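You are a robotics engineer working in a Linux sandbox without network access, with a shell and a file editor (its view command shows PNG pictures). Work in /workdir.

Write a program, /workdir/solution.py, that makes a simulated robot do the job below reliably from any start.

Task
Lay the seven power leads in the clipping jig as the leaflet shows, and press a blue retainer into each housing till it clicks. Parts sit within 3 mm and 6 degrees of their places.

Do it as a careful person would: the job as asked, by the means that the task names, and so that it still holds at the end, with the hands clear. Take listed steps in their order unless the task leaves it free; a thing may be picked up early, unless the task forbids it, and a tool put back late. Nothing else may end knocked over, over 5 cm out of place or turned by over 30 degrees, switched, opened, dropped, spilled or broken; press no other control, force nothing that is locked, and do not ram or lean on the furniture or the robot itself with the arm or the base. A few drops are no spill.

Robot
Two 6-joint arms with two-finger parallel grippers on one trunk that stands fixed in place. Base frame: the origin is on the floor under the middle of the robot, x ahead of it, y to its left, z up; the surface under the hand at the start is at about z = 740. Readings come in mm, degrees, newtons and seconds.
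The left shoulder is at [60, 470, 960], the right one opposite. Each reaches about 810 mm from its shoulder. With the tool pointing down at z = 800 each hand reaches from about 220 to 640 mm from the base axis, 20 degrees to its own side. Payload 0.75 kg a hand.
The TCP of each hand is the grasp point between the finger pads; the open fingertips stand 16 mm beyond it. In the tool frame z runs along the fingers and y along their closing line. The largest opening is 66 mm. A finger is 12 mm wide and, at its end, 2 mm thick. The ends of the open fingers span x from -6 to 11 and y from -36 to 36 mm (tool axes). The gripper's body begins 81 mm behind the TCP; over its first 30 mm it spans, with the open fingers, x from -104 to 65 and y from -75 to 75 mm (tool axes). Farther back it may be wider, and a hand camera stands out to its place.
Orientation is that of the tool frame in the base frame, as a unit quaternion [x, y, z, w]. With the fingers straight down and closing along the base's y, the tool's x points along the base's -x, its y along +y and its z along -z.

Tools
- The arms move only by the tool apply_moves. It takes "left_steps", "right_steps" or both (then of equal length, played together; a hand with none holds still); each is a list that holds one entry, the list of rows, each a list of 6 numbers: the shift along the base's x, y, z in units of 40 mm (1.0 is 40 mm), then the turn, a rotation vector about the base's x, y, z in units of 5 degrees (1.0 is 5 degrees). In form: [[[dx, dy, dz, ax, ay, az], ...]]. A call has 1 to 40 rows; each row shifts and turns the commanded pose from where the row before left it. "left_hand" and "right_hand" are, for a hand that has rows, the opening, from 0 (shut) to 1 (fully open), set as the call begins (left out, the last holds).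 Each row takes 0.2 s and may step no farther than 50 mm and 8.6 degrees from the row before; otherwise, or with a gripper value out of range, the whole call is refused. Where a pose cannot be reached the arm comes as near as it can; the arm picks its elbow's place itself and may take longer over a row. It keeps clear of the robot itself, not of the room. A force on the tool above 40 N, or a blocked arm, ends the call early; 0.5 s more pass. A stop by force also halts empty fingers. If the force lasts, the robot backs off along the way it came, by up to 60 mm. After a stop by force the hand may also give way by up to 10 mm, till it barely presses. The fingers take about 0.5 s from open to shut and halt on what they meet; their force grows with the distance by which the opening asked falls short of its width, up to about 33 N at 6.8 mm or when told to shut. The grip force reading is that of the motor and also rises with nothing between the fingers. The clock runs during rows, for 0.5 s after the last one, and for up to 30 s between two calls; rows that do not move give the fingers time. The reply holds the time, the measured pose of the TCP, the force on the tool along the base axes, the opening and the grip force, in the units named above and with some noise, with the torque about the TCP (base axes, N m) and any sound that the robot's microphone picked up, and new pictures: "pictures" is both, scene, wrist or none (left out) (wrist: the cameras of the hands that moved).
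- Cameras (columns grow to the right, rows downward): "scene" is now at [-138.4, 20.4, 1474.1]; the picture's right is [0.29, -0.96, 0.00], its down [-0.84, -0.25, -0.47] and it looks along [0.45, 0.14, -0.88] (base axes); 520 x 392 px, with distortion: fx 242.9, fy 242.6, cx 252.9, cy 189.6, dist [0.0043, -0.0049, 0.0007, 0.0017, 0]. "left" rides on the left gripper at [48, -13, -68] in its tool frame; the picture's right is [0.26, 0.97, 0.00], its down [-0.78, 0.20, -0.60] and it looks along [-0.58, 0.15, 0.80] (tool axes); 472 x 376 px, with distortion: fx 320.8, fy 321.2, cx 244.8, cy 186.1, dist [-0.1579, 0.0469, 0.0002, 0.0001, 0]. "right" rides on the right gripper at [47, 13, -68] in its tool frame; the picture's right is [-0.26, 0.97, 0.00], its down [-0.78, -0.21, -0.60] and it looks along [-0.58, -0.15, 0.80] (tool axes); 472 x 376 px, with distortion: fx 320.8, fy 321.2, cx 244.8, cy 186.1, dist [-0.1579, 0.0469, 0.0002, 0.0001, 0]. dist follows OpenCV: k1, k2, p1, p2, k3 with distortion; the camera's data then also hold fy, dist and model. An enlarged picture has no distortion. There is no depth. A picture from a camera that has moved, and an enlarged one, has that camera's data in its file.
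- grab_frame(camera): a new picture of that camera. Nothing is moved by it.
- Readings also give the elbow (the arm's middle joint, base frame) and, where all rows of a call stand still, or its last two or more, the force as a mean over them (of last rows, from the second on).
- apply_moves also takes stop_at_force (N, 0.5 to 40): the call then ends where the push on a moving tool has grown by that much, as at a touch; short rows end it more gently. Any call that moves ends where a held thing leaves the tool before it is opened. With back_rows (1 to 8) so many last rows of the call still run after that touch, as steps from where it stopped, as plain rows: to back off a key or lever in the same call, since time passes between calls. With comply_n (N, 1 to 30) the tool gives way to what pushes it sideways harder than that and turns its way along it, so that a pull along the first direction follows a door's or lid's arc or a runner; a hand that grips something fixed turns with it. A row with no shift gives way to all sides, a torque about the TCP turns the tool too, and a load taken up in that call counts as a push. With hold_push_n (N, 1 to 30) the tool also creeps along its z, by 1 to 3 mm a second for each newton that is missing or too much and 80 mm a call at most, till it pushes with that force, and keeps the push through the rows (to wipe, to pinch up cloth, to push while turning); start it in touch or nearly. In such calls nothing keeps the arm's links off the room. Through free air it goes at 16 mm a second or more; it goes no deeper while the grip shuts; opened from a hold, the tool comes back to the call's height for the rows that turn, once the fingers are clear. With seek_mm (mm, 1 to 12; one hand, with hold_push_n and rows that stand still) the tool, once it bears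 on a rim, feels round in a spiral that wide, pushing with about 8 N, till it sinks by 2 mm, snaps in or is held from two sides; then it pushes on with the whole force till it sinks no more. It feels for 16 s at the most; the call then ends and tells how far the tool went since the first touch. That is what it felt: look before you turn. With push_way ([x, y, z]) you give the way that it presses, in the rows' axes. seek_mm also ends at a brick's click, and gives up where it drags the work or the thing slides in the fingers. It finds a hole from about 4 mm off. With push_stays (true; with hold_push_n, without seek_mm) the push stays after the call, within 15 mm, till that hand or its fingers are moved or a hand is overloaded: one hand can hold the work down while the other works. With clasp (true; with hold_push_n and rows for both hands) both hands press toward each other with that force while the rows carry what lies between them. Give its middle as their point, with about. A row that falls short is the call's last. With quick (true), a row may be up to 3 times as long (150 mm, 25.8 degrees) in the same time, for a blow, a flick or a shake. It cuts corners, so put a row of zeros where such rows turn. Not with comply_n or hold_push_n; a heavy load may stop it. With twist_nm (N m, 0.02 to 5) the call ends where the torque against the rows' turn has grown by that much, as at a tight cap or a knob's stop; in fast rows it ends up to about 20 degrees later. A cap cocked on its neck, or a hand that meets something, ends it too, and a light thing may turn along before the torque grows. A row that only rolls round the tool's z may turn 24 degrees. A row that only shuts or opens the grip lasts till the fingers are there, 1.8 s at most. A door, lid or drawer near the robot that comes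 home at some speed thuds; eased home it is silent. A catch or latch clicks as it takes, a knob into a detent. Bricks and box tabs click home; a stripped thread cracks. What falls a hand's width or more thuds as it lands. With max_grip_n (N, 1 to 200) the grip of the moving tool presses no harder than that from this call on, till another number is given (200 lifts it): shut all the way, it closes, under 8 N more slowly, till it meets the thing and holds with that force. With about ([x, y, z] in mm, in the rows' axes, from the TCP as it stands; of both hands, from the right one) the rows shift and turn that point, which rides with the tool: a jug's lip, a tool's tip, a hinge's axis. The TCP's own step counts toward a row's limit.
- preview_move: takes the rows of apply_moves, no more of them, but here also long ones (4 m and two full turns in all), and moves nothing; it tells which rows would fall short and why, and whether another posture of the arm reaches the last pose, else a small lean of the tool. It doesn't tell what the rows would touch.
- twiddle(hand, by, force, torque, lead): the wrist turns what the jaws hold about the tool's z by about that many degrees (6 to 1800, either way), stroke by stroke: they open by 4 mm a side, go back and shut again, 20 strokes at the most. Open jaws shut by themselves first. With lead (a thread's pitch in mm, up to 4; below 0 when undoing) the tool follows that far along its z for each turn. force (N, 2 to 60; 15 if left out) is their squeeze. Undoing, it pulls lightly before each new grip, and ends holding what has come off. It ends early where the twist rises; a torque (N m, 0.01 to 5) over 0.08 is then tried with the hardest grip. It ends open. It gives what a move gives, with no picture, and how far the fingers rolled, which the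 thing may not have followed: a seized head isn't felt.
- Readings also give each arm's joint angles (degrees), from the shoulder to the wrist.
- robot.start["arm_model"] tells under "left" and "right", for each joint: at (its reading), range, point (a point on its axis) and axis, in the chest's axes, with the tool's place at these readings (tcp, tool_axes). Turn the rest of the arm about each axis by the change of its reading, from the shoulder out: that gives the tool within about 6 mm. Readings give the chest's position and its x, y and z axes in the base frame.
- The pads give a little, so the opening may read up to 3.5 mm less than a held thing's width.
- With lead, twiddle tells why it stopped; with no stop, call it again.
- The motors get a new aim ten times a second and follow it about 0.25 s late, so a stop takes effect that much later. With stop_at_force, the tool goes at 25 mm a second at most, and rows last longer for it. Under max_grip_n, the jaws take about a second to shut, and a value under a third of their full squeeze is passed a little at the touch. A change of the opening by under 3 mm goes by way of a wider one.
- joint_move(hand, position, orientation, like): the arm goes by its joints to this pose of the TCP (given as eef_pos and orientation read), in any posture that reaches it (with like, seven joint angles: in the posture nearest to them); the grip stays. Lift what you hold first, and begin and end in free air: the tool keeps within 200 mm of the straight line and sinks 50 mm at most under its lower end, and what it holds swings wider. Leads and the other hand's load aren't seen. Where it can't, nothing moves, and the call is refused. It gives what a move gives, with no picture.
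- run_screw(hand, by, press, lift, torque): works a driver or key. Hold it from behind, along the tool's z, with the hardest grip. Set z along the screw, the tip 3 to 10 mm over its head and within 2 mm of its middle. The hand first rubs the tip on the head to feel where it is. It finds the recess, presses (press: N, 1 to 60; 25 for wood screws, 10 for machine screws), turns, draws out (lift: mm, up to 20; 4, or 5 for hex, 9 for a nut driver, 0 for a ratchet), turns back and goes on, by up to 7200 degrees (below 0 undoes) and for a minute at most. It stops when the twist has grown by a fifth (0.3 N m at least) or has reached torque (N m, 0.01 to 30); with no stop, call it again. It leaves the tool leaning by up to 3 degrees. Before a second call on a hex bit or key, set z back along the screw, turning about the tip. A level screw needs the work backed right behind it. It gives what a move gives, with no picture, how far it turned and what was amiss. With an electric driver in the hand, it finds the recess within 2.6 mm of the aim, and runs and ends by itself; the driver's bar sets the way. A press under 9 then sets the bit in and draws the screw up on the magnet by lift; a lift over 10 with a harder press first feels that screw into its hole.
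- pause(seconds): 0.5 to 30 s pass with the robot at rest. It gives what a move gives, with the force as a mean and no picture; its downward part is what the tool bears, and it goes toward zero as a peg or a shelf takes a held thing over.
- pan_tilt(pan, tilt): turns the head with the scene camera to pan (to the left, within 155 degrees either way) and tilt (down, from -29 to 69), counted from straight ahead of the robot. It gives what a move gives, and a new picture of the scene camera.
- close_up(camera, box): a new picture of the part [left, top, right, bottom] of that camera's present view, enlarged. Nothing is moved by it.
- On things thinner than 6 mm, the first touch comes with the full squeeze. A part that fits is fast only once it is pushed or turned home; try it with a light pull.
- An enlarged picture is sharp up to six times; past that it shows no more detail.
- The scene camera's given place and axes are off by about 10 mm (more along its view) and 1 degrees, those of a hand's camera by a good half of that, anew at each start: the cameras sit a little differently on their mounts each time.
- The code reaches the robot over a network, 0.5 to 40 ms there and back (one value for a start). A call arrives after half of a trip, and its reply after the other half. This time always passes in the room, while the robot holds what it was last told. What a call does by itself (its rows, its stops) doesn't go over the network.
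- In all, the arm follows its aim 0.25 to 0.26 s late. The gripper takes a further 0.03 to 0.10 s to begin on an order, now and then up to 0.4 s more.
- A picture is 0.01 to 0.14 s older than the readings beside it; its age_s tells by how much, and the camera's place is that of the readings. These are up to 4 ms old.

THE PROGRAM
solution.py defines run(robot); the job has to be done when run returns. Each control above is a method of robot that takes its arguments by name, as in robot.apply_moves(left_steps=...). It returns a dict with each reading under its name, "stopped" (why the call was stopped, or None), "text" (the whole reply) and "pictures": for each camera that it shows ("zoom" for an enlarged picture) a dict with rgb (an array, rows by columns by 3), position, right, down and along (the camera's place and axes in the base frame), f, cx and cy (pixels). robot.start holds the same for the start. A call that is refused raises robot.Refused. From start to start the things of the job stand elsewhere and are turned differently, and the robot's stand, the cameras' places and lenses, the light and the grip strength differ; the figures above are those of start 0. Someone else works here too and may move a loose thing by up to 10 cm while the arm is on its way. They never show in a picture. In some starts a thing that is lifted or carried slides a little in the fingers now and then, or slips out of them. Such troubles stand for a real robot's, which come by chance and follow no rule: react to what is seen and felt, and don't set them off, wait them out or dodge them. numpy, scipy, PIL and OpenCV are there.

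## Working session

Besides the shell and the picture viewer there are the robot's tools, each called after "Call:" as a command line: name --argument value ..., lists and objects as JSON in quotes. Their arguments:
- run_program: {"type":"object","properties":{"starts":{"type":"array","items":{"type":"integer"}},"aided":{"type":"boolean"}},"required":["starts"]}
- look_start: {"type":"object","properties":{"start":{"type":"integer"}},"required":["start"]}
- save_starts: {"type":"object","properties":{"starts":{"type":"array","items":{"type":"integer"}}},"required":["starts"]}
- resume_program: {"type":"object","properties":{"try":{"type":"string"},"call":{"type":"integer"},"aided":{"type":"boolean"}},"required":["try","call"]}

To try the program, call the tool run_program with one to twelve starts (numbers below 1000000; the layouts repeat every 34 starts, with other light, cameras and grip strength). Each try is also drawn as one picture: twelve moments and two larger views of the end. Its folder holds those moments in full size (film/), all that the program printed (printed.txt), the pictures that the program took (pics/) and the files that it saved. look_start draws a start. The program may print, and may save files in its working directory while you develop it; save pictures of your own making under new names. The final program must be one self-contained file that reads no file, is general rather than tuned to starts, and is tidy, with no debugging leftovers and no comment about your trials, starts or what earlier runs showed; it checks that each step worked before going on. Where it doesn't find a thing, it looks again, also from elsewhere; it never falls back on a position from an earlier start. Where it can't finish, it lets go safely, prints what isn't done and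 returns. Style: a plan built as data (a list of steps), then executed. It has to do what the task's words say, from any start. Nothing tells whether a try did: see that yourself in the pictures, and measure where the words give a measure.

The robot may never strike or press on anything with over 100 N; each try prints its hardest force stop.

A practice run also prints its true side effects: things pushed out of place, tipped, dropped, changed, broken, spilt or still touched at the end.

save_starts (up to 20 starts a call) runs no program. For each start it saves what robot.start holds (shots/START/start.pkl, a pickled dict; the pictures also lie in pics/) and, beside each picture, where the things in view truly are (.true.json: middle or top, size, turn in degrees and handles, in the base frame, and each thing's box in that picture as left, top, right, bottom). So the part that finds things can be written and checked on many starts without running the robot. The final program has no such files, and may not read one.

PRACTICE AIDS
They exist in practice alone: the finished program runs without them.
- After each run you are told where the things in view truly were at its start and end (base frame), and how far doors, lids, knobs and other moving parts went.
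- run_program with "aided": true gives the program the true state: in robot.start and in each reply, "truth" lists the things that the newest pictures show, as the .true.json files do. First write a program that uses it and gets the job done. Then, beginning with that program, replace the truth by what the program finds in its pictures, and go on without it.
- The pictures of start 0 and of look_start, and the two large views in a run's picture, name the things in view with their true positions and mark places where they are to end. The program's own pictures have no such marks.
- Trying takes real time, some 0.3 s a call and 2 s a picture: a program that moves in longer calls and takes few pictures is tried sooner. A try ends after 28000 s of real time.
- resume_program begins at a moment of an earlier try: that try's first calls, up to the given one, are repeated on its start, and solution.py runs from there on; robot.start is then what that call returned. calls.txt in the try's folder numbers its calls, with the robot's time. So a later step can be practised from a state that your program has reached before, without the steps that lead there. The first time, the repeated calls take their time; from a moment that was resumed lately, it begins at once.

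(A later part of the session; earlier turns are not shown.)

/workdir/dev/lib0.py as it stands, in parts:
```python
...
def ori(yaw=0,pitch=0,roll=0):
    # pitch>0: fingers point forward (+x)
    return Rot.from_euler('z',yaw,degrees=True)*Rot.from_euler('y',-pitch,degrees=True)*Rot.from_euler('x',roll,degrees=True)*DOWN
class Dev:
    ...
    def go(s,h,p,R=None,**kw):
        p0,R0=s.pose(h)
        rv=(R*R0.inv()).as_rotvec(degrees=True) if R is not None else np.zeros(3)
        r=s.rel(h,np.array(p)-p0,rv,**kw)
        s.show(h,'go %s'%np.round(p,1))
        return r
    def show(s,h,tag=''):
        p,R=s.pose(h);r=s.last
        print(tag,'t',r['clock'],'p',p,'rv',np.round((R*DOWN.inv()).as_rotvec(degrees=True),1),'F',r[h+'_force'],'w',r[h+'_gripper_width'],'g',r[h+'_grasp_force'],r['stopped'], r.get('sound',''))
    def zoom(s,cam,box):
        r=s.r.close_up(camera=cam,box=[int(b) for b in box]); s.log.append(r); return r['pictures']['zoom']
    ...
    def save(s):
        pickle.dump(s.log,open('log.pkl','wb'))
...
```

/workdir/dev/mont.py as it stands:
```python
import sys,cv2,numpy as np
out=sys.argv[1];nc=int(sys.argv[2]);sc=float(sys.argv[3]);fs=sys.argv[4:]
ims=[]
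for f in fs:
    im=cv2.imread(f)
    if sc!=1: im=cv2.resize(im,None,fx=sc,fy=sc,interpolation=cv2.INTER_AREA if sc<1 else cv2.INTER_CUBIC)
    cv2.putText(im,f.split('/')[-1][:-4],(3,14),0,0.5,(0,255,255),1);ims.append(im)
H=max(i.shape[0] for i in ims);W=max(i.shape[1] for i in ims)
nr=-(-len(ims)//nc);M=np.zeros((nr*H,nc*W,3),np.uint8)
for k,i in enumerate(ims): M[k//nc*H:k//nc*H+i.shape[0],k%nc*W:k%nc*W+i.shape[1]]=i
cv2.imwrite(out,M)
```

View /tmp/m.png

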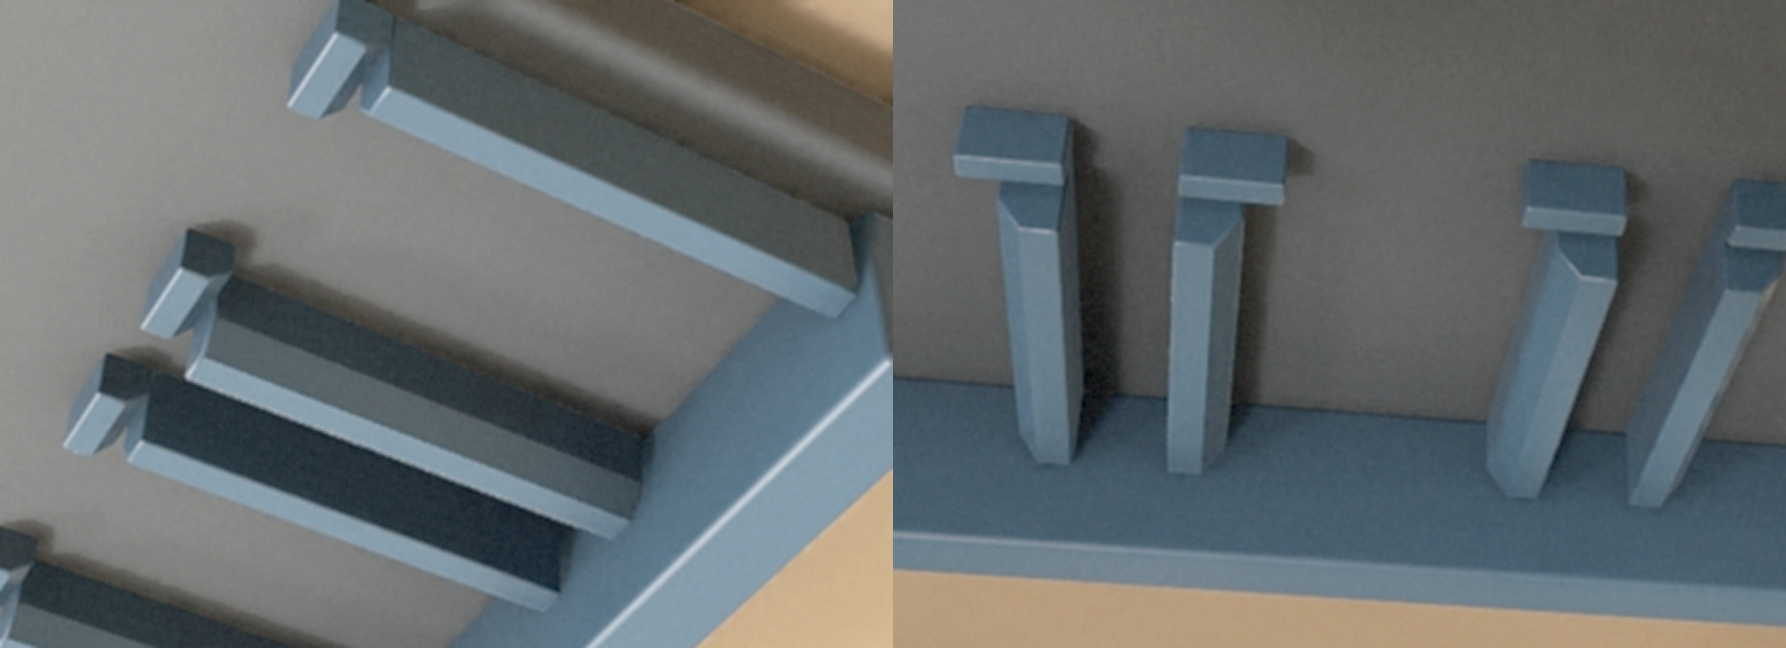

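```bash
cd /workdir; cat > dev/vis.py <<'EOF'
import numpy as np, cv2
from scipy.spatial import ConvexHull
from scipy.spatial.transform import Rotation as Rot

def frame(R=None,p=(0,0,0)):
    T=np.eye(4)
    if R is not None: T[:3,:3]=R.as_matrix() if isinstance(R,Rot) else R
    T[:3,3]=p
    return T
def inv(T):
    return frame(T[:3,:3].T,-T[:3,:3].T@T[:3,3])
def carry(T,P):
    return np.asarray(P,float)@T[:3,:3].T+T[:3,3]
def step(v):
    return frame(Rot.from_rotvec(v[3:],degrees=True),v[:3])
def twist(T):
    return np.r_[T[:3,3],Rot.from_matrix(T[:3,:3]).as_rotvec(degrees=True)]

def box(x,y,z):
    return np.array([(a,b,c) for a in x for b in y for c in z],float)

class Solid:
    def __init__(s,V):
        s.V=V=np.asarray(V,float)
        eq=ConvexHull(V).equations
        _,k=np.unique(np.round(eq,4)+0.0,axis=0,return_index=True)
        s.planes=eq[np.sort(k)]
        on=np.abs(V@s.planes[:,:3].T+s.planes[:,3])<1e-3
        s.edges=[(i,j) for i in range(len(V)) for j in range(i) if (on[i]&on[j]).sum()>=2]

class Model:
    def __init__(s,parts,piece=3.0,mute=()):
        s.solids=[Solid(V) for V in parts]
        n=max(len(b.planes) for b in s.solids)
        s.planes=np.array([np.vstack([b.planes,np.tile([0,0,0,-1.],(n-len(b.planes),1))]) for b in s.solids])
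        A,B,ix=[],[],[]
        for k,b in enumerate(s.solids):
            if k in mute: continue
            for i,j in b.edges:
                p,q=b.V[i],b.V[j];L=np.linalg.norm(q-p)
                if L<1.4: continue
                m=max(1,int(round((L-0.8)/piece)))
                t=np.linspace(0.4/L,1-0.4/L,m+1)
                for a,c in zip(t[:-1],t[1:]):
                    A.append(p+a*(q-p));B.append(p+c*(q-p));ix.append((k,i,j,a,c))
        A,B=np.array(A),np.array(B)
        d=(B-A)/np.linalg.norm(B-A,axis=1)[:,None]
        u=np.cross(d,[0.31,0.52,0.79]);u/=np.linalg.norm(u,axis=1)[:,None];v=np.cross(d,u)
        fill=0
        for a in np.arange(72)*np.pi/36:
            fill=fill+s.inside((A+B)/2+0.03*(np.cos(a)*u+np.sin(a)*v))
        keep=(np.abs(fill-36)>2)&(fill<70)
        _,first=np.unique(np.round((A+B)/2,2),axis=0,return_index=True)
        keep&=np.isin(np.arange(len(A)),first)
        s.A,s.B=A[keep],B[keep];s.ix=[i for i,k in zip(ix,keep) if k]
    def inside(s,P):
        return ((s.planes[...,:3]@P.T+s.planes[...,3:])<1e-9).all(1).any(0)
    def hides(s,P,eye,grow=-0.02):
        a=s.planes[...,:3]@P.T+s.planes[...,3:]-grow*(np.abs(s.planes[...,:3]).sum(-1,keepdims=True)>0)
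        b=s.planes[...,:3]@(eye-P).T
        with np.errstate(divide='ignore',invalid='ignore'):
            t=-a/b
        lo=np.where(b<0,t,0).max(1).clip(0)
        hi=np.where(b>0,t,np.where((b==0)&(a>0),-1,1)).min(1).clip(None,1)
        return (hi>lo).any(0)

class View:
    def __init__(s,c):
        s.rgb=c['rgb'];s.f=np.array([c['f'],c.get('fy',c['f'])]);s.c=np.array([c['cx'],c['cy']])
        s.dist=np.array(c.get('dist',np.zeros(5)),float)
        s.T=frame(Rot.from_matrix(np.array([c['right'],c['down'],c['along']]).T),c['position'])
        s.size=np.array(s.rgb.shape[1::-1])
        s.soft=cv2.GaussianBlur(np.log(s.rgb.astype(np.float32)+12),(0,0),0.8)
    def pixel(s,P):
        z=np.maximum(P[...,2],1e-3);x=P[...,0]/z;y=P[...,1]/z
        k1,k2,p1,p2,k3=s.dist;r2=np.minimum(x*x+y*y,3);g=1+r2*(k1+r2*(k2+r2*k3))
        return np.stack([x*g+2*p1*x*y+p2*(r2+2*x*x),y*g+p1*(r2+2*y*y)+2*p2*x*y],-1)*s.f+s.c
    def ray(s,uv):
        K=np.array([[s.f[0],0,s.c[0]],[0,s.f[1],s.c[1]],[0,0,1]])
        n=cv2.undistortPoints(np.asarray(uv,float).reshape(-1,1,2),K,s.dist).reshape(-1,2)
        return np.c_[n,np.ones(len(n))]
    def ground(s,uv,z,T=None):
        T=s.T if T is None else T
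        d=s.ray(uv)@T[:3,:3].T
        return T[:3,3]+d*((z-T[2,3])/d[:,2])[:,None]
    def holds(s,uv,m=3):
        return ((uv>m)&(uv<s.size-1-m)).all(-1)

def visible(view,model,T,blockers=()):
    a,b=carry(T,model.A),carry(T,model.B)
    ua,ub=view.pixel(a),view.pixel(b)
    k=np.flatnonzero(view.holds(ua)&view.holds(ub)&(a[:,2]>10)&(np.linalg.norm(ua-ub,axis=1)>1.5))
    eye=inv(T)[:3,3]
    for P in (model.A,model.B):
        k=k[~model.hides(P[k],eye)]
    for other,To,grow in blockers:
        for P in (a,b):
            k=k[~other.hides(carry(inv(To),P[k]),inv(To)[:3,3],grow)]
    return k

def profiles(view,ua,ub,reach):
    d=ub-ua;n=np.c_[-d[:,1],d[:,0]]/np.linalg.norm(d,axis=1)[:,None]
    off=np.arange(-reach-1,reach+1.01,0.5)
    pts=ua[:,None,None]+np.linspace(0.05,0.95,7)[None,:,None,None]*d[:,None,None]+off[None,None,:,None]*n[:,None,None]
    pts=pts.reshape(-1,len(off),2).astype(np.float32)
    val=cv2.remap(view.soft,pts[...,0],pts[...,1],cv2.INTER_LINEAR,borderMode=cv2.BORDER_REPLICATE).reshape(len(ua),7,len(off),3).mean(1)
    g=np.linalg.norm(val[:,2:]-val[:,:-2],axis=2)
    return n,off[1:-1],g

def match(view,ua,ub,reach,floor=0.012):
    n,off,g=profiles(view,ua,ub,reach)
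    c=g[:,1:-1];peak=(c>=g[:,:-2])&(c>g[:,2:])&(c>floor)
    score=np.where(peak,c/(c+0.05)*np.exp(-(off[1:-1]/reach)**2),0)
    j=score.argmax(1);i=np.arange(len(j))
    l,m,r=g[i,j],g[i,j+1],g[i,j+2]
    d=off[j+1]+0.5*0.5*(l-r)/np.minimum(l-2*m+r,-1e-9)
    w=np.where(score[i,j]>0,m/(m+0.05),0)
    return n,np.where(w>0,d,0),w

def fit(view,model,T,sigma,reaches=(10,6,4,3,2,2),blockers=(),prior=None):
    prior=T if prior is None else prior
    info=np.diag(1/np.asarray(sigma,float)**2)
    for reach in reaches:
        k=visible(view,model,T,blockers)
        if len(k)<6: return T,0,0,None
        ua,ub=view.pixel(carry(T,model.A[k])),view.pixel(carry(T,model.B[k]))
        n,d,w=match(view,ua,ub,reach)
        M=(model.A[k]+model.B[k])/2
        u0=view.pixel(carry(T,M))
        J=np.stack([((view.pixel(carry(T@step(e*0.01),M))-u0)*n).sum(1)/0.01 for e in np.eye(6)],1)
        e=twist(inv(prior)@T);x=np.zeros(6)
        for c in (1.0,0.7,0.5,0.4,0.35,0.35):
            s=max(0.6,c*reach*0.8)
            ww=w/(1+((d-J@x)/s)**2)**2/max(1,reach/3)**2
            H=J.T@(J*ww[:,None])+info
            x=np.linalg.solve(H,J.T@(ww*d)-info@e)
        T=T@step(x)
    r=d-J@x
    good=(w>0)&(np.abs(r)<1.2)
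    return T,good.mean(),len(k),dict(k=k,n=n,target=u0+n*d[:,None],w=w,r=r,cov=np.linalg.inv(H))

def draw(view,items,sc=2,gamma=0.7,blockers=()):
    im=((view.rgb[...,::-1]/255.)**gamma*255).astype(np.uint8)
    im=cv2.resize(im,None,fx=sc,fy=sc,interpolation=cv2.INTER_CUBIC)
    for (model,T),col in zip(items,[(0,0,255),(0,255,0),(255,0,255),(0,255,255)]*9):
        k=visible(view,model,T,blockers)
        for a,b in zip(view.pixel(carry(T,model.A[k])),view.pixel(carry(T,model.B[k]))):
            f=lambda u:tuple(np.round(((u+0.5)*sc-0.5)*16).astype(int).tolist())
            cv2.line(im,f(a),f(b),col,1,cv2.LINE_AA,4)
    return im
def load(f):
    import json
    c=json.load(open(f+'.json'));c['rgb']=cv2.imread(f+'.png')[...,::-1].copy();return View(c)
EOF
cat > /tmp/a.py <<'EOF'
import sys;sys.path.insert(0,'dev')
from vis import *
np.set_printoptions(suppress=True,precision=1,linewidth=150)
v=load('runs/005_start0/pics/013_zoom')
f=lambda x,y:((x-893)/2.4+70,y/2.4+20)
print('hook bottoms',v.ground([f(966,107),f(1070,116),f(1188,127),f(1288,135),f(1530,159),f(1625,168),f(1732,180)],746))
print('hook tops',v.ground([f(956,155),f(1064,165),f(957,173),f(1181,176),f(1284,184),f(1523,205),f(1625,215)],751.5))
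print('rail tops',v.ground([f(1018,227),f(1060,230),f(1176,239),f(1214,243),f(1582,276),f(1616,280),f(1035,461),f(1070,464),f(1168,471),f(1200,473)],755))
print('bar foot',v.ground([f(900,379),f(1400,413),f(1780,443)],746))
print('bar top',v.ground([f(900,535),f(1780,588),f(900,570),f(1780,625)],762))
v=load('runs/005_start0/pics/003_left')
print('plate',v.ground([(196,96),(177,117),(197,245)],746))
v=load('runs/004_start0/pics/009_zoom')
g=lambda x,y:(x-944,y-376)
print('housing',v.ground([g(1152,484),g(1325,504),g(1157,487),g(1315,504),g(1143,648),g(1283,661)],758))
print('latch',v.ground([g(1211,424),g(1291,433),g(1206,478),g(1285,488),g(1212,485),g(1268,490),g(1196,630),g(1245,636)],760))
v=load('runs/004_start0/pics/014_zoom')
g=lambda x,y:(x-944,y-752)
print('ret',v.ground([g(1116,902),g(1276,950),g(1103,968),g(1257,1013)],758))
print('ret',v.ground([g(1114,978),g(1144,987),g(1163,993),g(1191,1001),g(1210,1006),g(1238,1013),g(1100,1047),g(1128,1055),g(1108,1064),g(1158,1075),g(1200,1086)],757))
EOF
python3 /tmp/a.py
```

```text
hook bottoms [[570.4 198.  746. ]
 [568.7 205.9 746. ]
 [566.9 215.  746. ]
 [565.1 222.6 746. ]
 [561.6 241.2 746. ]
 [560.1 248.5 746. ]
 [558.7 256.8 746. ]]
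hook tops [[568.8 198.5 751.5]
 [567.2 206.5 751.5]
 [571.3 198.6 751.5]
 [565.4 215.3 751.5]
 [563.6 222.9 751.5]
 [559.9 240.7 751.5]
 [558.4 248.4 751.5]]
rail tops [[571.6 204.  755. ]
 [570.8 207.2 755. ]
 [568.8 215.9 755. ]
 [568.3 218.7 755. ]
 [562.5 246.4 755. ]
 [562.1 248.9 755. ]
 [612.9 207.2 755. ]
 [612.2 210.4 755. ]
 [609.9 219.3 755. ]
 [609.2 222.2 755. ]]
bar foot [[619.6 192.6 746. ]
 [607.4 239.7 746. ]
 [599.1 275.2 746. ]]
bar top [[618.7 196.7 762. ]
 [596.3 274.4 762. ]
 [627.3 196.6 762. ]
 [604.3 277.2 762. ]]
plate [[421.7 289.  746. ]
 [436.8 282.5 746. ]
 [606.5 308.6 746. ]]
housing [[528.1 293.4 758. ]
 [524.4 316.  758. ]
 [528.3 294.1 758. ]
 [524.7 314.7 758. ]
 [550.8 297.6 758. ]
 [547.3 318.2 758. ]]
latch [[518.8 298.6 760. ]
 [517.1 308.4 760. ]
 [525.  299.7 760. ]
 [523.5 309.8 760. ]
 [525.6 300.7 760. ]
 [524.3 307.8 760. ]
 [545.1 304.1 760. ]
 [544.1 311.1 760. ]]
ret [[388.1 199.7 758. ]
 [388.7 220.6 758. ]
 [396.8 199.8 758. ]
 [397.5 220.9 758. ]]
ret [[398.2 201.4 757. ]
 [398.4 205.5 757. ]
 [398.5 208.2 757. ]
 [398.6 212.1 757. ]
 [398.7 214.7 757. ]
 [398.6 218.7 757. ]
 [408.6 201.6 757. ]
 [408.8 205.6 757. ]
 [410.9 203.2 757. ]
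 [410.8 210.4 757. ]
 [410.9 216.7 757. ]]
```

```bash
cd /workdir; cat > dev/shapes.py <<'EOF'
from vis import *
def prism(section,axis,lo,hi):
    return np.array([np.insert(np.array(p,float),axis,t) for t in (lo,hi) for p in section])
JIG=dict(pitch=42,a=11.5,at=13.7,o=16.2,h=9,hc=5,L=39,hx=40.,hxt=41.5,hxo=44,hh=6,hhc=3,hi=8.5,ho=16.2,bt=8,bh=16,bw=142.5,pw=147,pf=175,pb=8,ph=6)
def jig_parts(p,plate=True):
    P=[]
    for i in range(-3,4):
        for s in(-1,1):
            y=lambda v:i*p['pitch']+s*v
            P.append(prism([(y(p['a']),0),(y(p['o']),0),(y(p['o']),p['h']),(y(p['at']),p['h']),(y(p['a']),p['hc'])],0,-p['L'],0))
            P.append(prism([(-p['hx'],0),(-p['hxo'],0),(-p['hxo'],p['hh']),(-p['hxt'],p['hh']),(-p['hx'],p['hhc'])],1,y(p['hi']),y(p['ho'])))
    P.append(box((0,p['bt']),(-p['bw'],p['bw']),(0,p['bh'])))
    P.append(box((-p['pf'],p['pb']),(-p['pw'],p['pw']),(-p['ph'],0)))
    return P
HOU=dict(w=11,h=18,l1=14,nw=10,nh=17,nz=0.0,L=38,cw=8.5,c0=7.5,c1=15.5,lw=4.6,l0=5,le=11.5,lh=20.5,aw=3.4,ae=34,ah=19)
def hou_parts(p):
    w,h=p['w'],p['h']
    return [box((0,p['l1']),(-w,w),(0,p['c0'])),box((0,p['l1']),(-w,w),(p['c1'],h)),
      box((0,p['l1']),(-w,-p['cw']),(p['c0'],p['c1'])),box((0,p['l1']),(p['cw'],w),(p['c0'],p['c1'])),
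      box((p['l1'],p['L']),(-p['nw'],p['nw']),(p['nz'],p['nh'])),
      box((p['l0'],p['le']),(-p['lw'],p['lw']),(h,p['lh'])),box((p['le'],p['ae']),(-p['aw'],p['aw']),(p['nh'],p['ah']))]
RET=dict(w=10,h=4,l=8.5,L=12.5,ph=3.2,po=8.2,pi=4.3,pm=1.9,tip=2,tc=1.0)
def ret_parts(p):
    P=[box((-p['l'],0),(-p['w'],p['w']),(-p['h'],p['h']))]
    for a,b in((-p['po'],-p['pi']),(-p['pm'],p['pm']),(p['pi'],p['po'])):
        c=p['tc']
        P.append(np.vstack([box((0,p['L']-p['tip']),(a,b),(-p['ph'],p['ph'])),box((p['L'],),(a+c,b-c),(c-p['ph'],p['ph']-c))]))
    return P
EOF
cat > /tmp/a.py <<'EOF'
import sys;sys.path.insert(0,'dev')
from shapes import *
from scipy.optimize import least_squares
import pickle
np.set_printoptions(suppress=True,precision=1,linewidth=150)
f=lambda x,y:((x-893)/2.4+70,y/2.4+20)
g=lambda x,y:(x/2.4+100,y/2.4)
def obs(p):
    P=p['pitch'];Y=lambda i,s,k:i*P+s*p[k]
    A=[(f(966,107),(-p['hxo'],Y(1,1,'hi'),0)),(f(1070,116),(-p['hxo'],Y(1,1,'ho'),0)),(f(1188,127),(-p['hxo'],Y(2,-1,'ho'),0)),(f(1288,135),(-p['hxo'],Y(2,-1,'hi'),0)),
     (f(1530,159),(-p['hxo'],Y(2,1,'hi'),0)),(f(1625,168),(-p['hxo'],Y(2,1,'ho'),0)),(f(956,155),(-p['hxo'],Y(1,1,'hi'),p['hh'])),(f(957,173),(-p['hxt'],Y(1,1,'hi'),p['hh'])),(f(1284,184),(-p['hxo'],Y(2,-1,'hi'),p['hh'])),
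     (f(1018,227),(-p['L'],Y(1,1,'at'),p['h'])),(f(1060,230),(-p['L'],Y(1,1,'o'),p['h'])),(f(1176,239),(-p['L'],Y(2,-1,'o'),p['h'])),(f(1214,243),(-p['L'],Y(2,-1,'at'),p['h'])),(f(1582,276),(-p['L'],Y(2,1,'at'),p['h'])),(f(1616,280),(-p['L'],Y(2,1,'o'),p['h'])),
     (f(1035,461),(0,Y(1,1,'at'),p['h'])),(f(1070,464),(0,Y(1,1,'o'),p['h'])),(f(1168,471),(0,Y(2,-1,'o'),p['h'])),(f(1200,473),(0,Y(2,-1,'at'),p['h'])),(f(1505,494),(0,Y(2,1,'at'),p['h'])),(f(1632,503),(0,Y(3,-1,'o'),p['h'])),
     (f(1000,195),(-p['L'],Y(1,1,'a'),p['hc'])),(f(1488,462),(0,Y(2,1,'a'),p['hc'])),(f(1490,421),(0,Y(2,1,'a'),0))]
    B=[(g(836,316),(0,Y(3,1,'at'),p['h'])),(g(856,291),(0,Y(3,1,'o'),p['h'])),(g(388,88),(-p['L'],Y(3,1,'o'),p['h'])),(g(369,114),(-p['L'],Y(3,1,'at'),p['h'])),
     (g(613,540),(0,Y(3,-1,'o'),p['h'])),(g(630,519),(0,Y(3,-1,'at'),p['h'])),(g(641,482),(0,Y(3,-1,'a'),p['hc'])),(g(645,436),(0,Y(3,-1,'a'),0)),(g(187,376),(-p['L'],Y(3,-1,'o'),p['h'])),
     (g(546,610),(0,Y(2,1,'at'),p['h'])),(g(559,592),(0,Y(2,1,'o'),p['h'])),(g(128,459),(-p['L'],Y(2,1,'at'),p['h'])),
     (g(288,106),(-p['hxo'],Y(3,1,'hi'),p['hh'])),(g(316,118),(-p['hxt'],Y(3,1,'hi'),p['hh'])),(g(337,34),(-p['hxo'],Y(3,1,'ho'),p['hh'])),(g(191,229),(-p['hxo'],Y(3,-1,'hi'),0)),(g(182,264),(-p['hxo'],Y(3,-1,'hi'),p['hh'])),(g(233,243),(-p['hx'],Y(3,-1,'hi'),0)),(g(232,268),(-p['hx'],Y(3,-1,'hi'),p['hhc'])),(g(891,358),(0,p['bw'],p['bh']))]
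    return A,B
V=[load('runs/005_start0/pics/013_zoom'),load('runs/005_start0/pics/017_zoom')]
keys=['a','at','o','h','hc','L','hx','hxt','hxo','hh','hhc','hi','ho','bh']
T0=[inv(v.T)@frame(None,(605,140,746)) for v in V]
def res(x):
    p=dict(JIG);p.update(zip(keys,x[12:]));r=[]
    for i,(v,o) in enumerate(zip(V,obs(p))):
        r+=list((v.pixel(carry(T0[i]@step(x[6*i:6*i+6]),[b for a,b in o]))-[a for a,b in o]).ravel())
    return r
s=least_squares(res,np.r_[np.zeros(12),[JIG[k] for k in keys]],loss='soft_l1')
print(dict(zip(keys,np.round(s.x[12:],2).tolist())),np.array(res(s.x)).std())
for i,v in enumerate(V): print(twist(v.T@T0[i]@step(s.x[6*i:6*i+6])))
p=dict(JIG);p.update(zip(keys,s.x[12:]))
M=Model(jig_parts(p))
Ts=[T0[i]@step(s.x[6*i:6*i+6]) for i in range(2)]
ims=[draw(v,[(M,T)]) for v,T in zip(V,Ts)]
V2=[load('runs/005_start0/pics/012_left'),load('runs/005_start0/pics/016_left')]
ims2=[draw(v,[(M,T)]) for v,T in zip(V2,Ts)]
cv2.imwrite('/tmp/m.png',np.vstack([np.hstack(ims),np.hstack(ims2)]))
EOF
python3 /tmp/a.py
```

```text
{'a': 12.12, 'at': 13.86, 'o': 16.67, 'h': 7.5, 'hc': 4.73, 'L': 38.04, 'hx': 38.45, 'hxt': 39.95, 'hxo': 42.11, 'hh': 4.39, 'hhc': 2.49, 'hi': 9.16, 'ho': 16.64, 'bh': 13.71} 1.2225535040443323
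[608.9 151.8 756.   -4.5  -1.4   4.9]
[627.5 150.  760.3  -2.5  -0.9   5.9]
```

View /tmp/m.png

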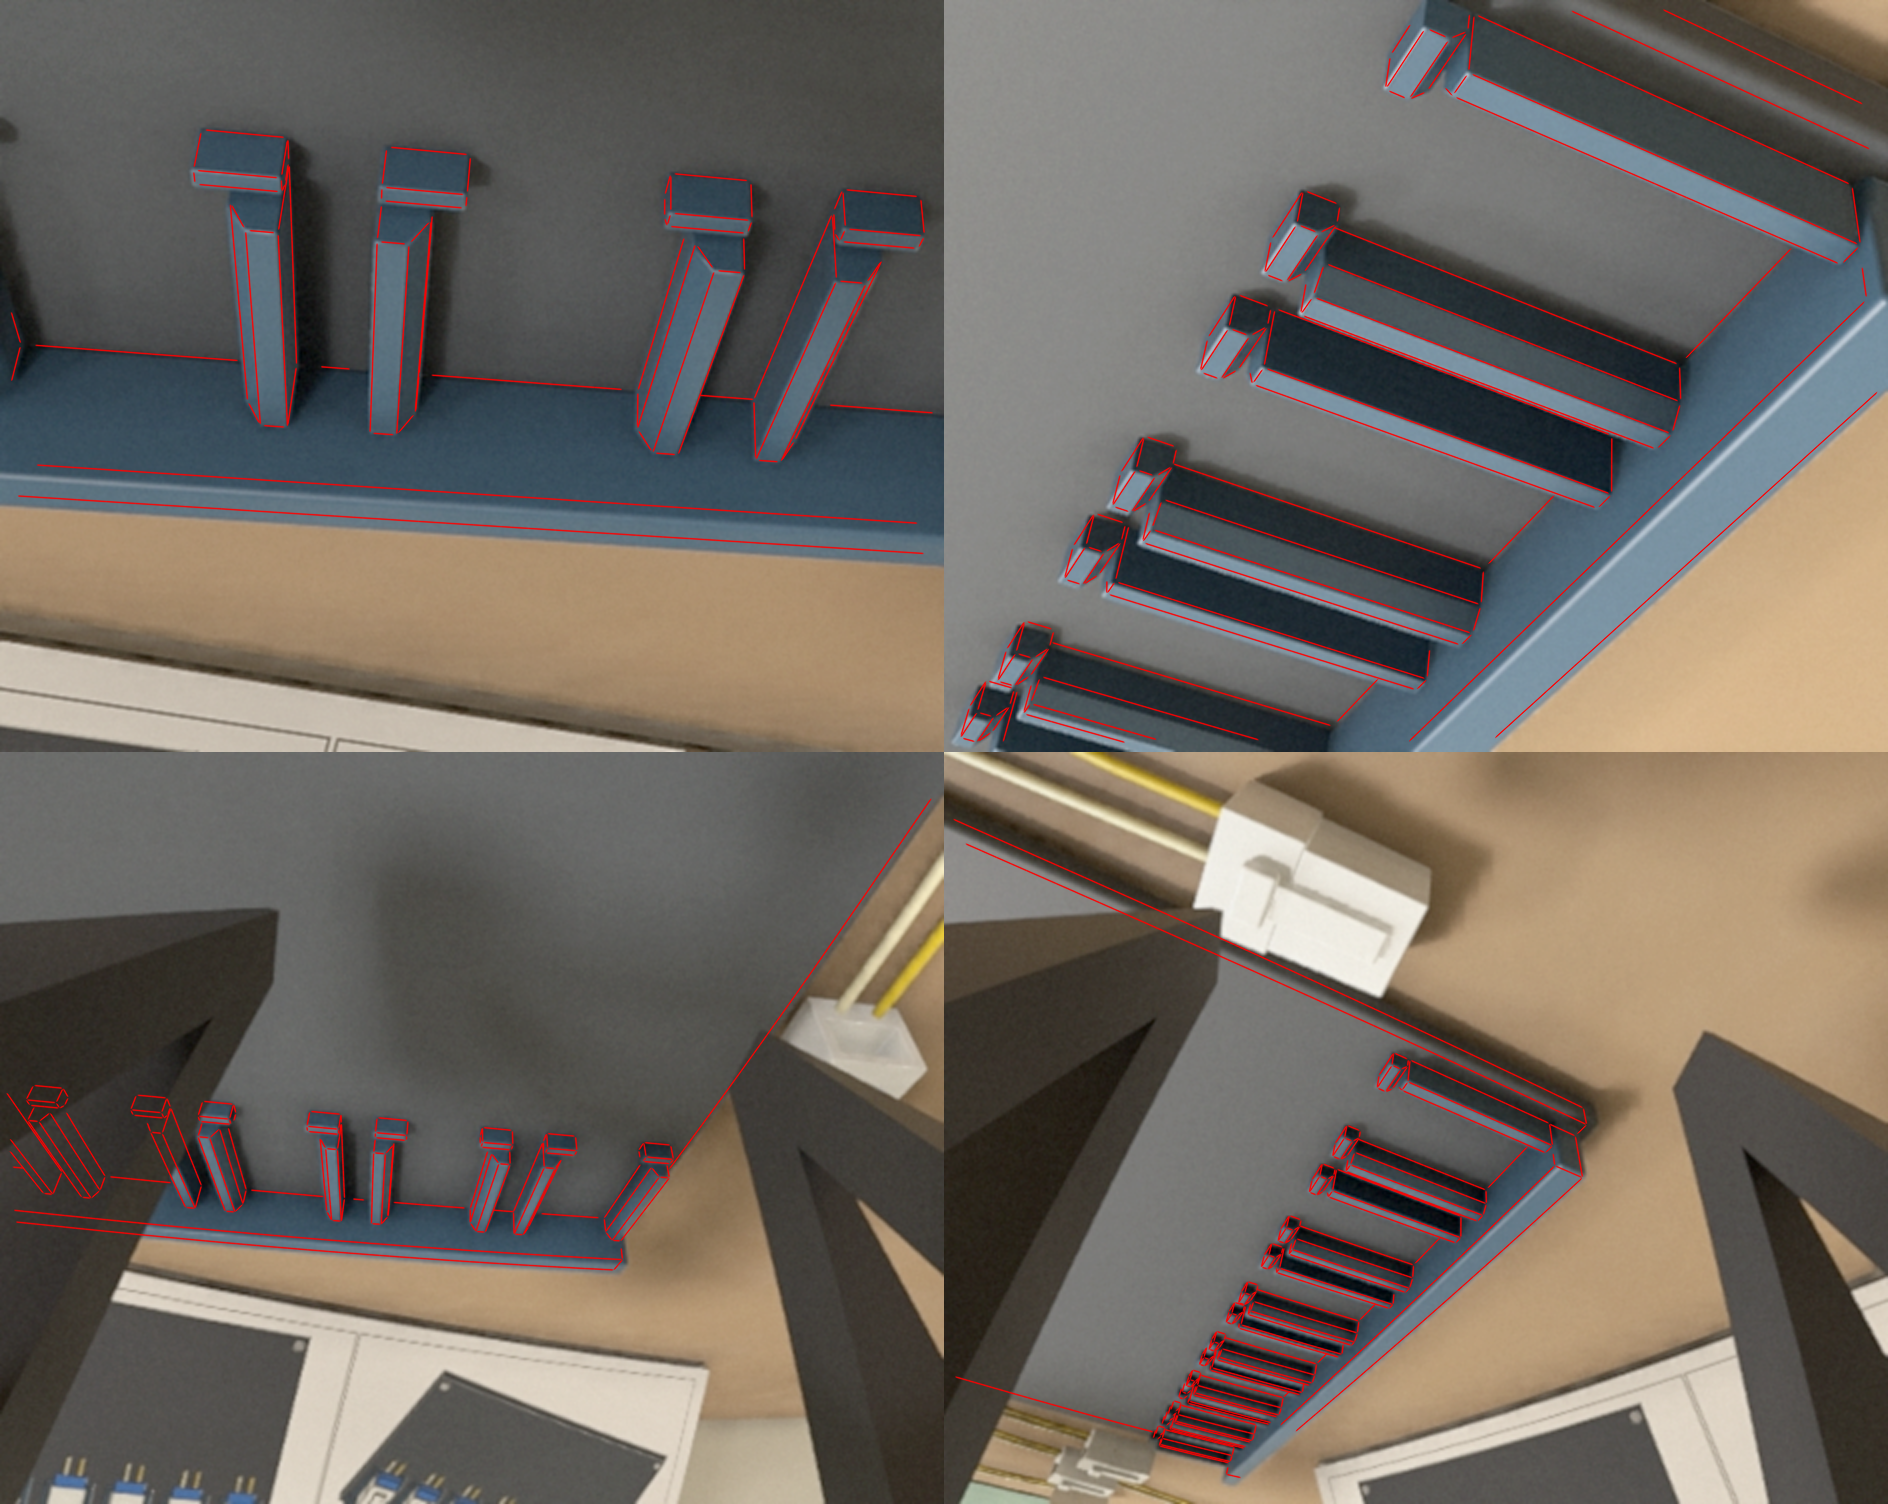

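```bash
cd /workdir/dev; cat > e1.py <<'EOF'
import time
def run(robot):
    d=Dev(robot)
    t=time.time()
    d.go('right',[380,-250,850],ori())
    d.go('left',[400,380,850],ori())
    for o in (1,0.66,0.36,0.0):
        Z=[[[0]*6]*4]
        d.keep(robot.apply_moves(left_steps=Z,right_steps=Z,left_hand=o,right_hand=o,pictures='wrist'))
        d.show('left');d.show('right')
    d.zoom('left',[170,40,330,170]);d.zoom('right',[170,40,330,170])
    print(time.time()-t)
    d.save()
EOF
cat lib0.py e1.py > ../solution.py
```

```text
(no output)
```

Call:
run_program --starts '[0]'

```text
start 0: the program ran to its end; ended at 11 s after 8 calls; force stops 0; side effects: none; picture: runs/006_start0/film.png
truly, at the start (base frame, mm): power lead middle [525.0, 306.0, 750.0], turned -87.0 degrees; power lead middle [467.0, 411.0, 750.0], turned -92.0 degrees; power lead middle [602.0, 449.0, 750.0], turned -121.0 degrees; power lead middle [545.0, -40.0, 750.0], turned -95.0 degrees; power lead middle [532.0, -86.0, 750.0], turned -99.0 degrees; power lead middle [661.0, -152.0, 750.0], turned -108.0 degrees; power lead middle [536.0, -165.0, 750.0], turned -83.0 degrees; power lead retainer middle [406.0, 211.0, 754.0], turned -98.0 degrees; power lead retainer middle [398.0, 172.0, 754.0], turned -102.0 degrees; power lead retainer middle [390.0, 132.0, 754.0], turned -99.0 degrees; power lead retainer middle [383.0, 94.0, 754.0], turned -101.0 degrees; power lead retainer middle [375.0, 54.0, 754.0], turned -99.0 degrees; power lead retainer middle [367.0, 15.0, 754.0], turned -100.0 degrees; power lead retainer middle [359.0, -23.0, 754.0], turned -107.0 degrees; retainer rest middle [382.0, 94.0, 745.0], turned -101.0 degrees; pink lead small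 plug middle [451.0, 514.0, 746.0], turned -90.0 degrees
truly, at the end (base frame, mm): power lead middle [525.0, 306.0, 750.0], turned -87.0 degrees; power lead middle [467.0, 411.0, 750.0], turned -92.0 degrees; power lead middle [545.0, -40.0, 750.0], turned -95.0 degrees; power lead middle [532.0, -86.0, 750.0], turned -99.0 degrees; power lead middle [661.0, -152.0, 750.0], turned -108.0 degrees; power lead middle [536.0, -165.0, 750.0], turned -83.0 degrees; power lead retainer middle [406.0, 211.0, 754.0], turned -98.0 degrees; power lead retainer middle [398.0, 172.0, 754.0], turned -102.0 degrees; power lead retainer middle [390.0, 132.0, 754.0], turned -99.0 degrees; power lead retainer middle [383.0, 94.0, 754.0], turned -101.0 degrees; power lead retainer middle [375.0, 54.0, 754.0], turned -99.0 degrees; power lead retainer middle [367.0, 15.0, 754.0], turned -100.0 degrees; power lead retainer middle [359.0, -23.0, 754.0], turned -107.0 degrees; pink lead small plug middle [451.0, 514.0, 746.0], turned -90.0 degrees; pink test lead middle [398.0, 532.0, 743.0]; pink lead large plug middle [500.0, 544.0, 747.0], turned -90.0 degrees
go [ 380 -250  850] t 2.5 p [ 379.1 -255.   849.4] rv [-0.1  0.9 -0.3] F [6.9, 4.4, -2.1] w 65.9 g 0.0 None 
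go [400 380 850] t 4.7 p [401.7 377.9 854.6] rv [-0.6 -0.5  0. ] F [1.2, -0.5, 3.2] w 65.9 g 0.1 None 
 t 6.0 p [401.5 377.9 854.4] rv [-0.5 -0.5  0. ] F [0.9, -0.7, 2.8] w 65.9 g 0.0 None 
 t 6.0 p [ 378.8 -255.1  849.6] rv [-0.1  0.9 -0.3] F [5.8, 5.0, -2.3] w 65.9 g 0.0 None 
 t 7.5 p [400.9 378.4 853.9] rv [-0.3 -0.5  0. ] F [2.2, -0.4, 2.0] w 44.1 g 0.0 None 
 t 7.5 p [ 378.  -255.8  848.5] rv [ 0.   0.7 -0.5] F [5.1, 3.8, -3.9] w 44.1 g 0.0 None 
 t 9.0 p [401.  378.5 853.5] rv [-0.5 -0.5 -0.1] F [2.2, -0.9, 2.6] w 24.2 g 0.0 None 
 t 9.0 p [ 377.9 -255.8  848.6] rv [ 0.   0.7 -0.5] F [3.2, 1.3, -3.8] w 24.2 g 0.2 None 
 t 10.6 p [400.7 379.1 853. ] rv [-0.3 -0.5 -0.1] F [1.3, 0.3, 2.3] w 0.0 g 25.7 None 
 t 10.6 p [ 377.8 -255.9  848.9] rv [ 0.   0.7 -0.5] F [1.8, 1.3, -3.1] w 0.0 g 25.0 None 
10.98893690109253
```

```bash
cd /workdir; R=$(ls -d runs/*|tail -1); python3 dev/mont.py /tmp/m.png 4 1 $(ls $R/pics/*.png | grep -v 000_)
```

```text
(no output)
```

View /tmp/m.png

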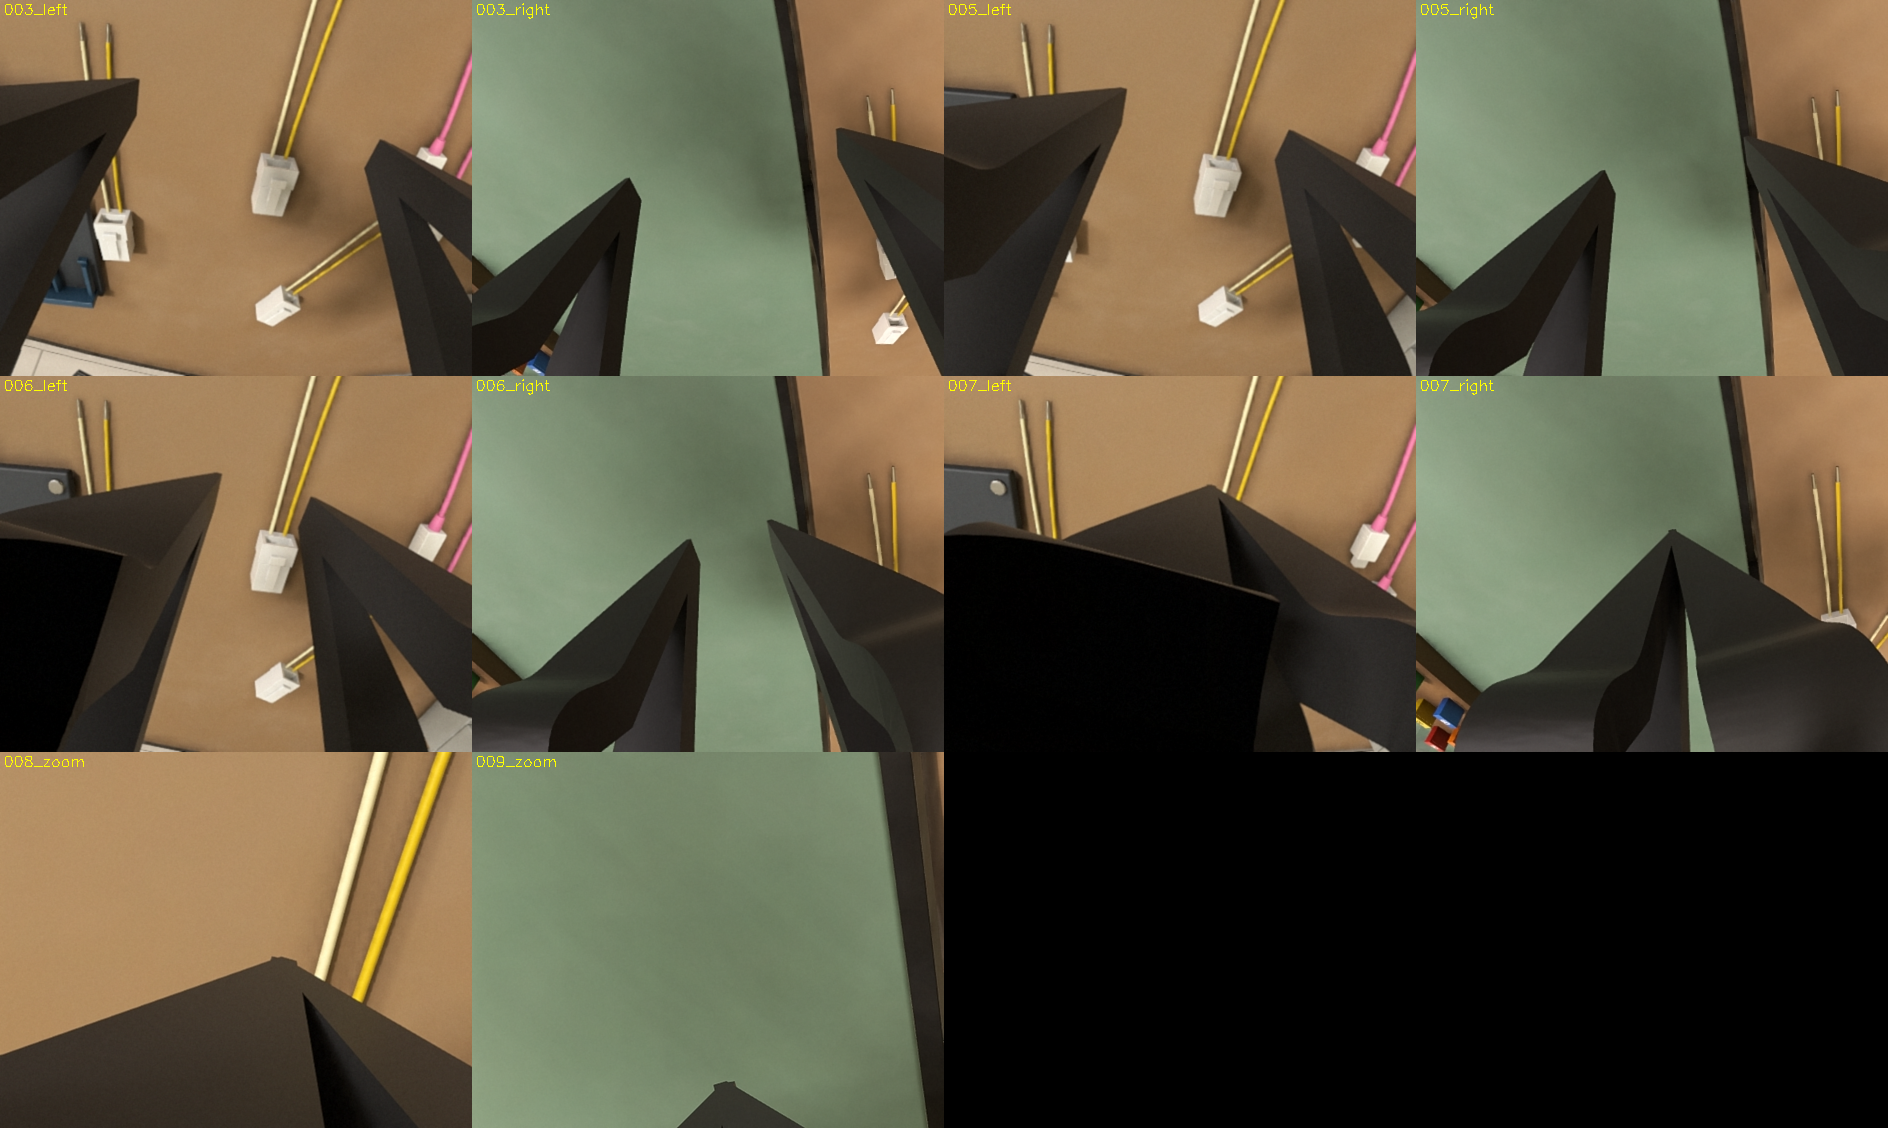

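```bash
cd /workdir; cat > /tmp/a.py <<'EOF'
import sys;sys.path.insert(0,'dev')
from shapes import *
from scipy.optimize import least_squares
import pickle
np.set_printoptions(suppress=True,precision=2,linewidth=150)
log=pickle.load(open('runs/006_start0/log.pkl','rb'))
def tool(r,h): return frame(Rot.from_quat(r[h+'_orientation']),r[h+'_eef_pos'])
# per picture: hand, width, for fingers (-y, +y): tip front inner, tip back inner, point on back edge, point on outer edge
O={('left',2):[((139,80),(137,115),(10,355),(0,86)),((380,140),(365,169),(411,375),(471,180))],
('right',2):[((631-472,178),(641-472,200),(619-472,375),(502-472,278)),((837-472,129),(838-472,156),(940-472,368),(942-472,154))],
('left',3):[((1127-944,90),(1122-944,124),(1012-944,372),(948-944,104)),((1289-944,130),(1275-944,160),(1310-944,372),(1410-944,190))],
('right',3):[((1606-1416,171),(1615-1416,194),(1601-1416,372),(1470-1416,279)),((1745-1416,137),(1744-1416,163),(1824-1416,372),(1886-1416,182))],
('left',4):[((221,475-376),(214,507-376),(122,748-376),(10,512-376)),((311,497-376),(299,528-376),(325,748-376),(470,580-376))],
('right',4):[((692-472,540-376),(700-472,565-376),(694-472,748-376),(545-472,672-376)),((768-472,521-376),(768-472,545-376),(836-472,748-376),(940-472,593-376))]}
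def res(x):
    xf,xb,zt,xb2,xo2,yo2,y0,yb2=x[12:];r=[]
    for (h,i),o in O.items():
        v=VV[h,i];w=log[i][h+'_gripper_width']/2+y0
        T=inv(v.T)@tool(log[i],h);j=0 if h=='left' else 6
        T=step(np.r_[0,0,0,x[j+3:j+6]])@T@step(np.r_[x[j:j+3],0,0,0])
        for s,(a,b,c,d) in zip((-1,1),o):
            P=carry(T,[(xf,s*w,zt),(xb,s*w,zt),(xb2,s*(w+yb2),-30),(xf,s*(w+1.5),zt),(xo2,s*(w+yo2),-30)])
            r+=list(v.pixel(P[0])-a)+list(v.pixel(P[1])-b)
            for u,p,q in((c,P[1],P[2]),(d,P[3],P[4])):
                n=np.cross(p,q);n/=np.linalg.norm(n[:2]);r.append(320*n@v.ray([u])[0])
    return r+list(x[:12]/np.tile([4,4,4,.4,.4,.4],2))+[(zt-16)/0.3,(xf+xb)/0.5,y0/0.3,yb2/0.5]
VV={k:View(log[k[1]]['pictures'][k[0]]) for k in O}
s=least_squares(res,np.r_[np.zeros(12),5,-5,16,-14,14,17,0,0])
print(s.x[:6],s.x[6:12],s.x[12:],np.array(res(s.x))[:72].std())
EOF
python3 /tmp/a.py
```

```text
[11.61 -1.27 -5.27 -0.44  1.88 -0.15] [-9.53  2.24  2.06  0.17  0.47 -0.78] [  4.95  -4.94  15.84 -19.98  14.68  20.28   0.21   4.27] 2.2926204922846174
```

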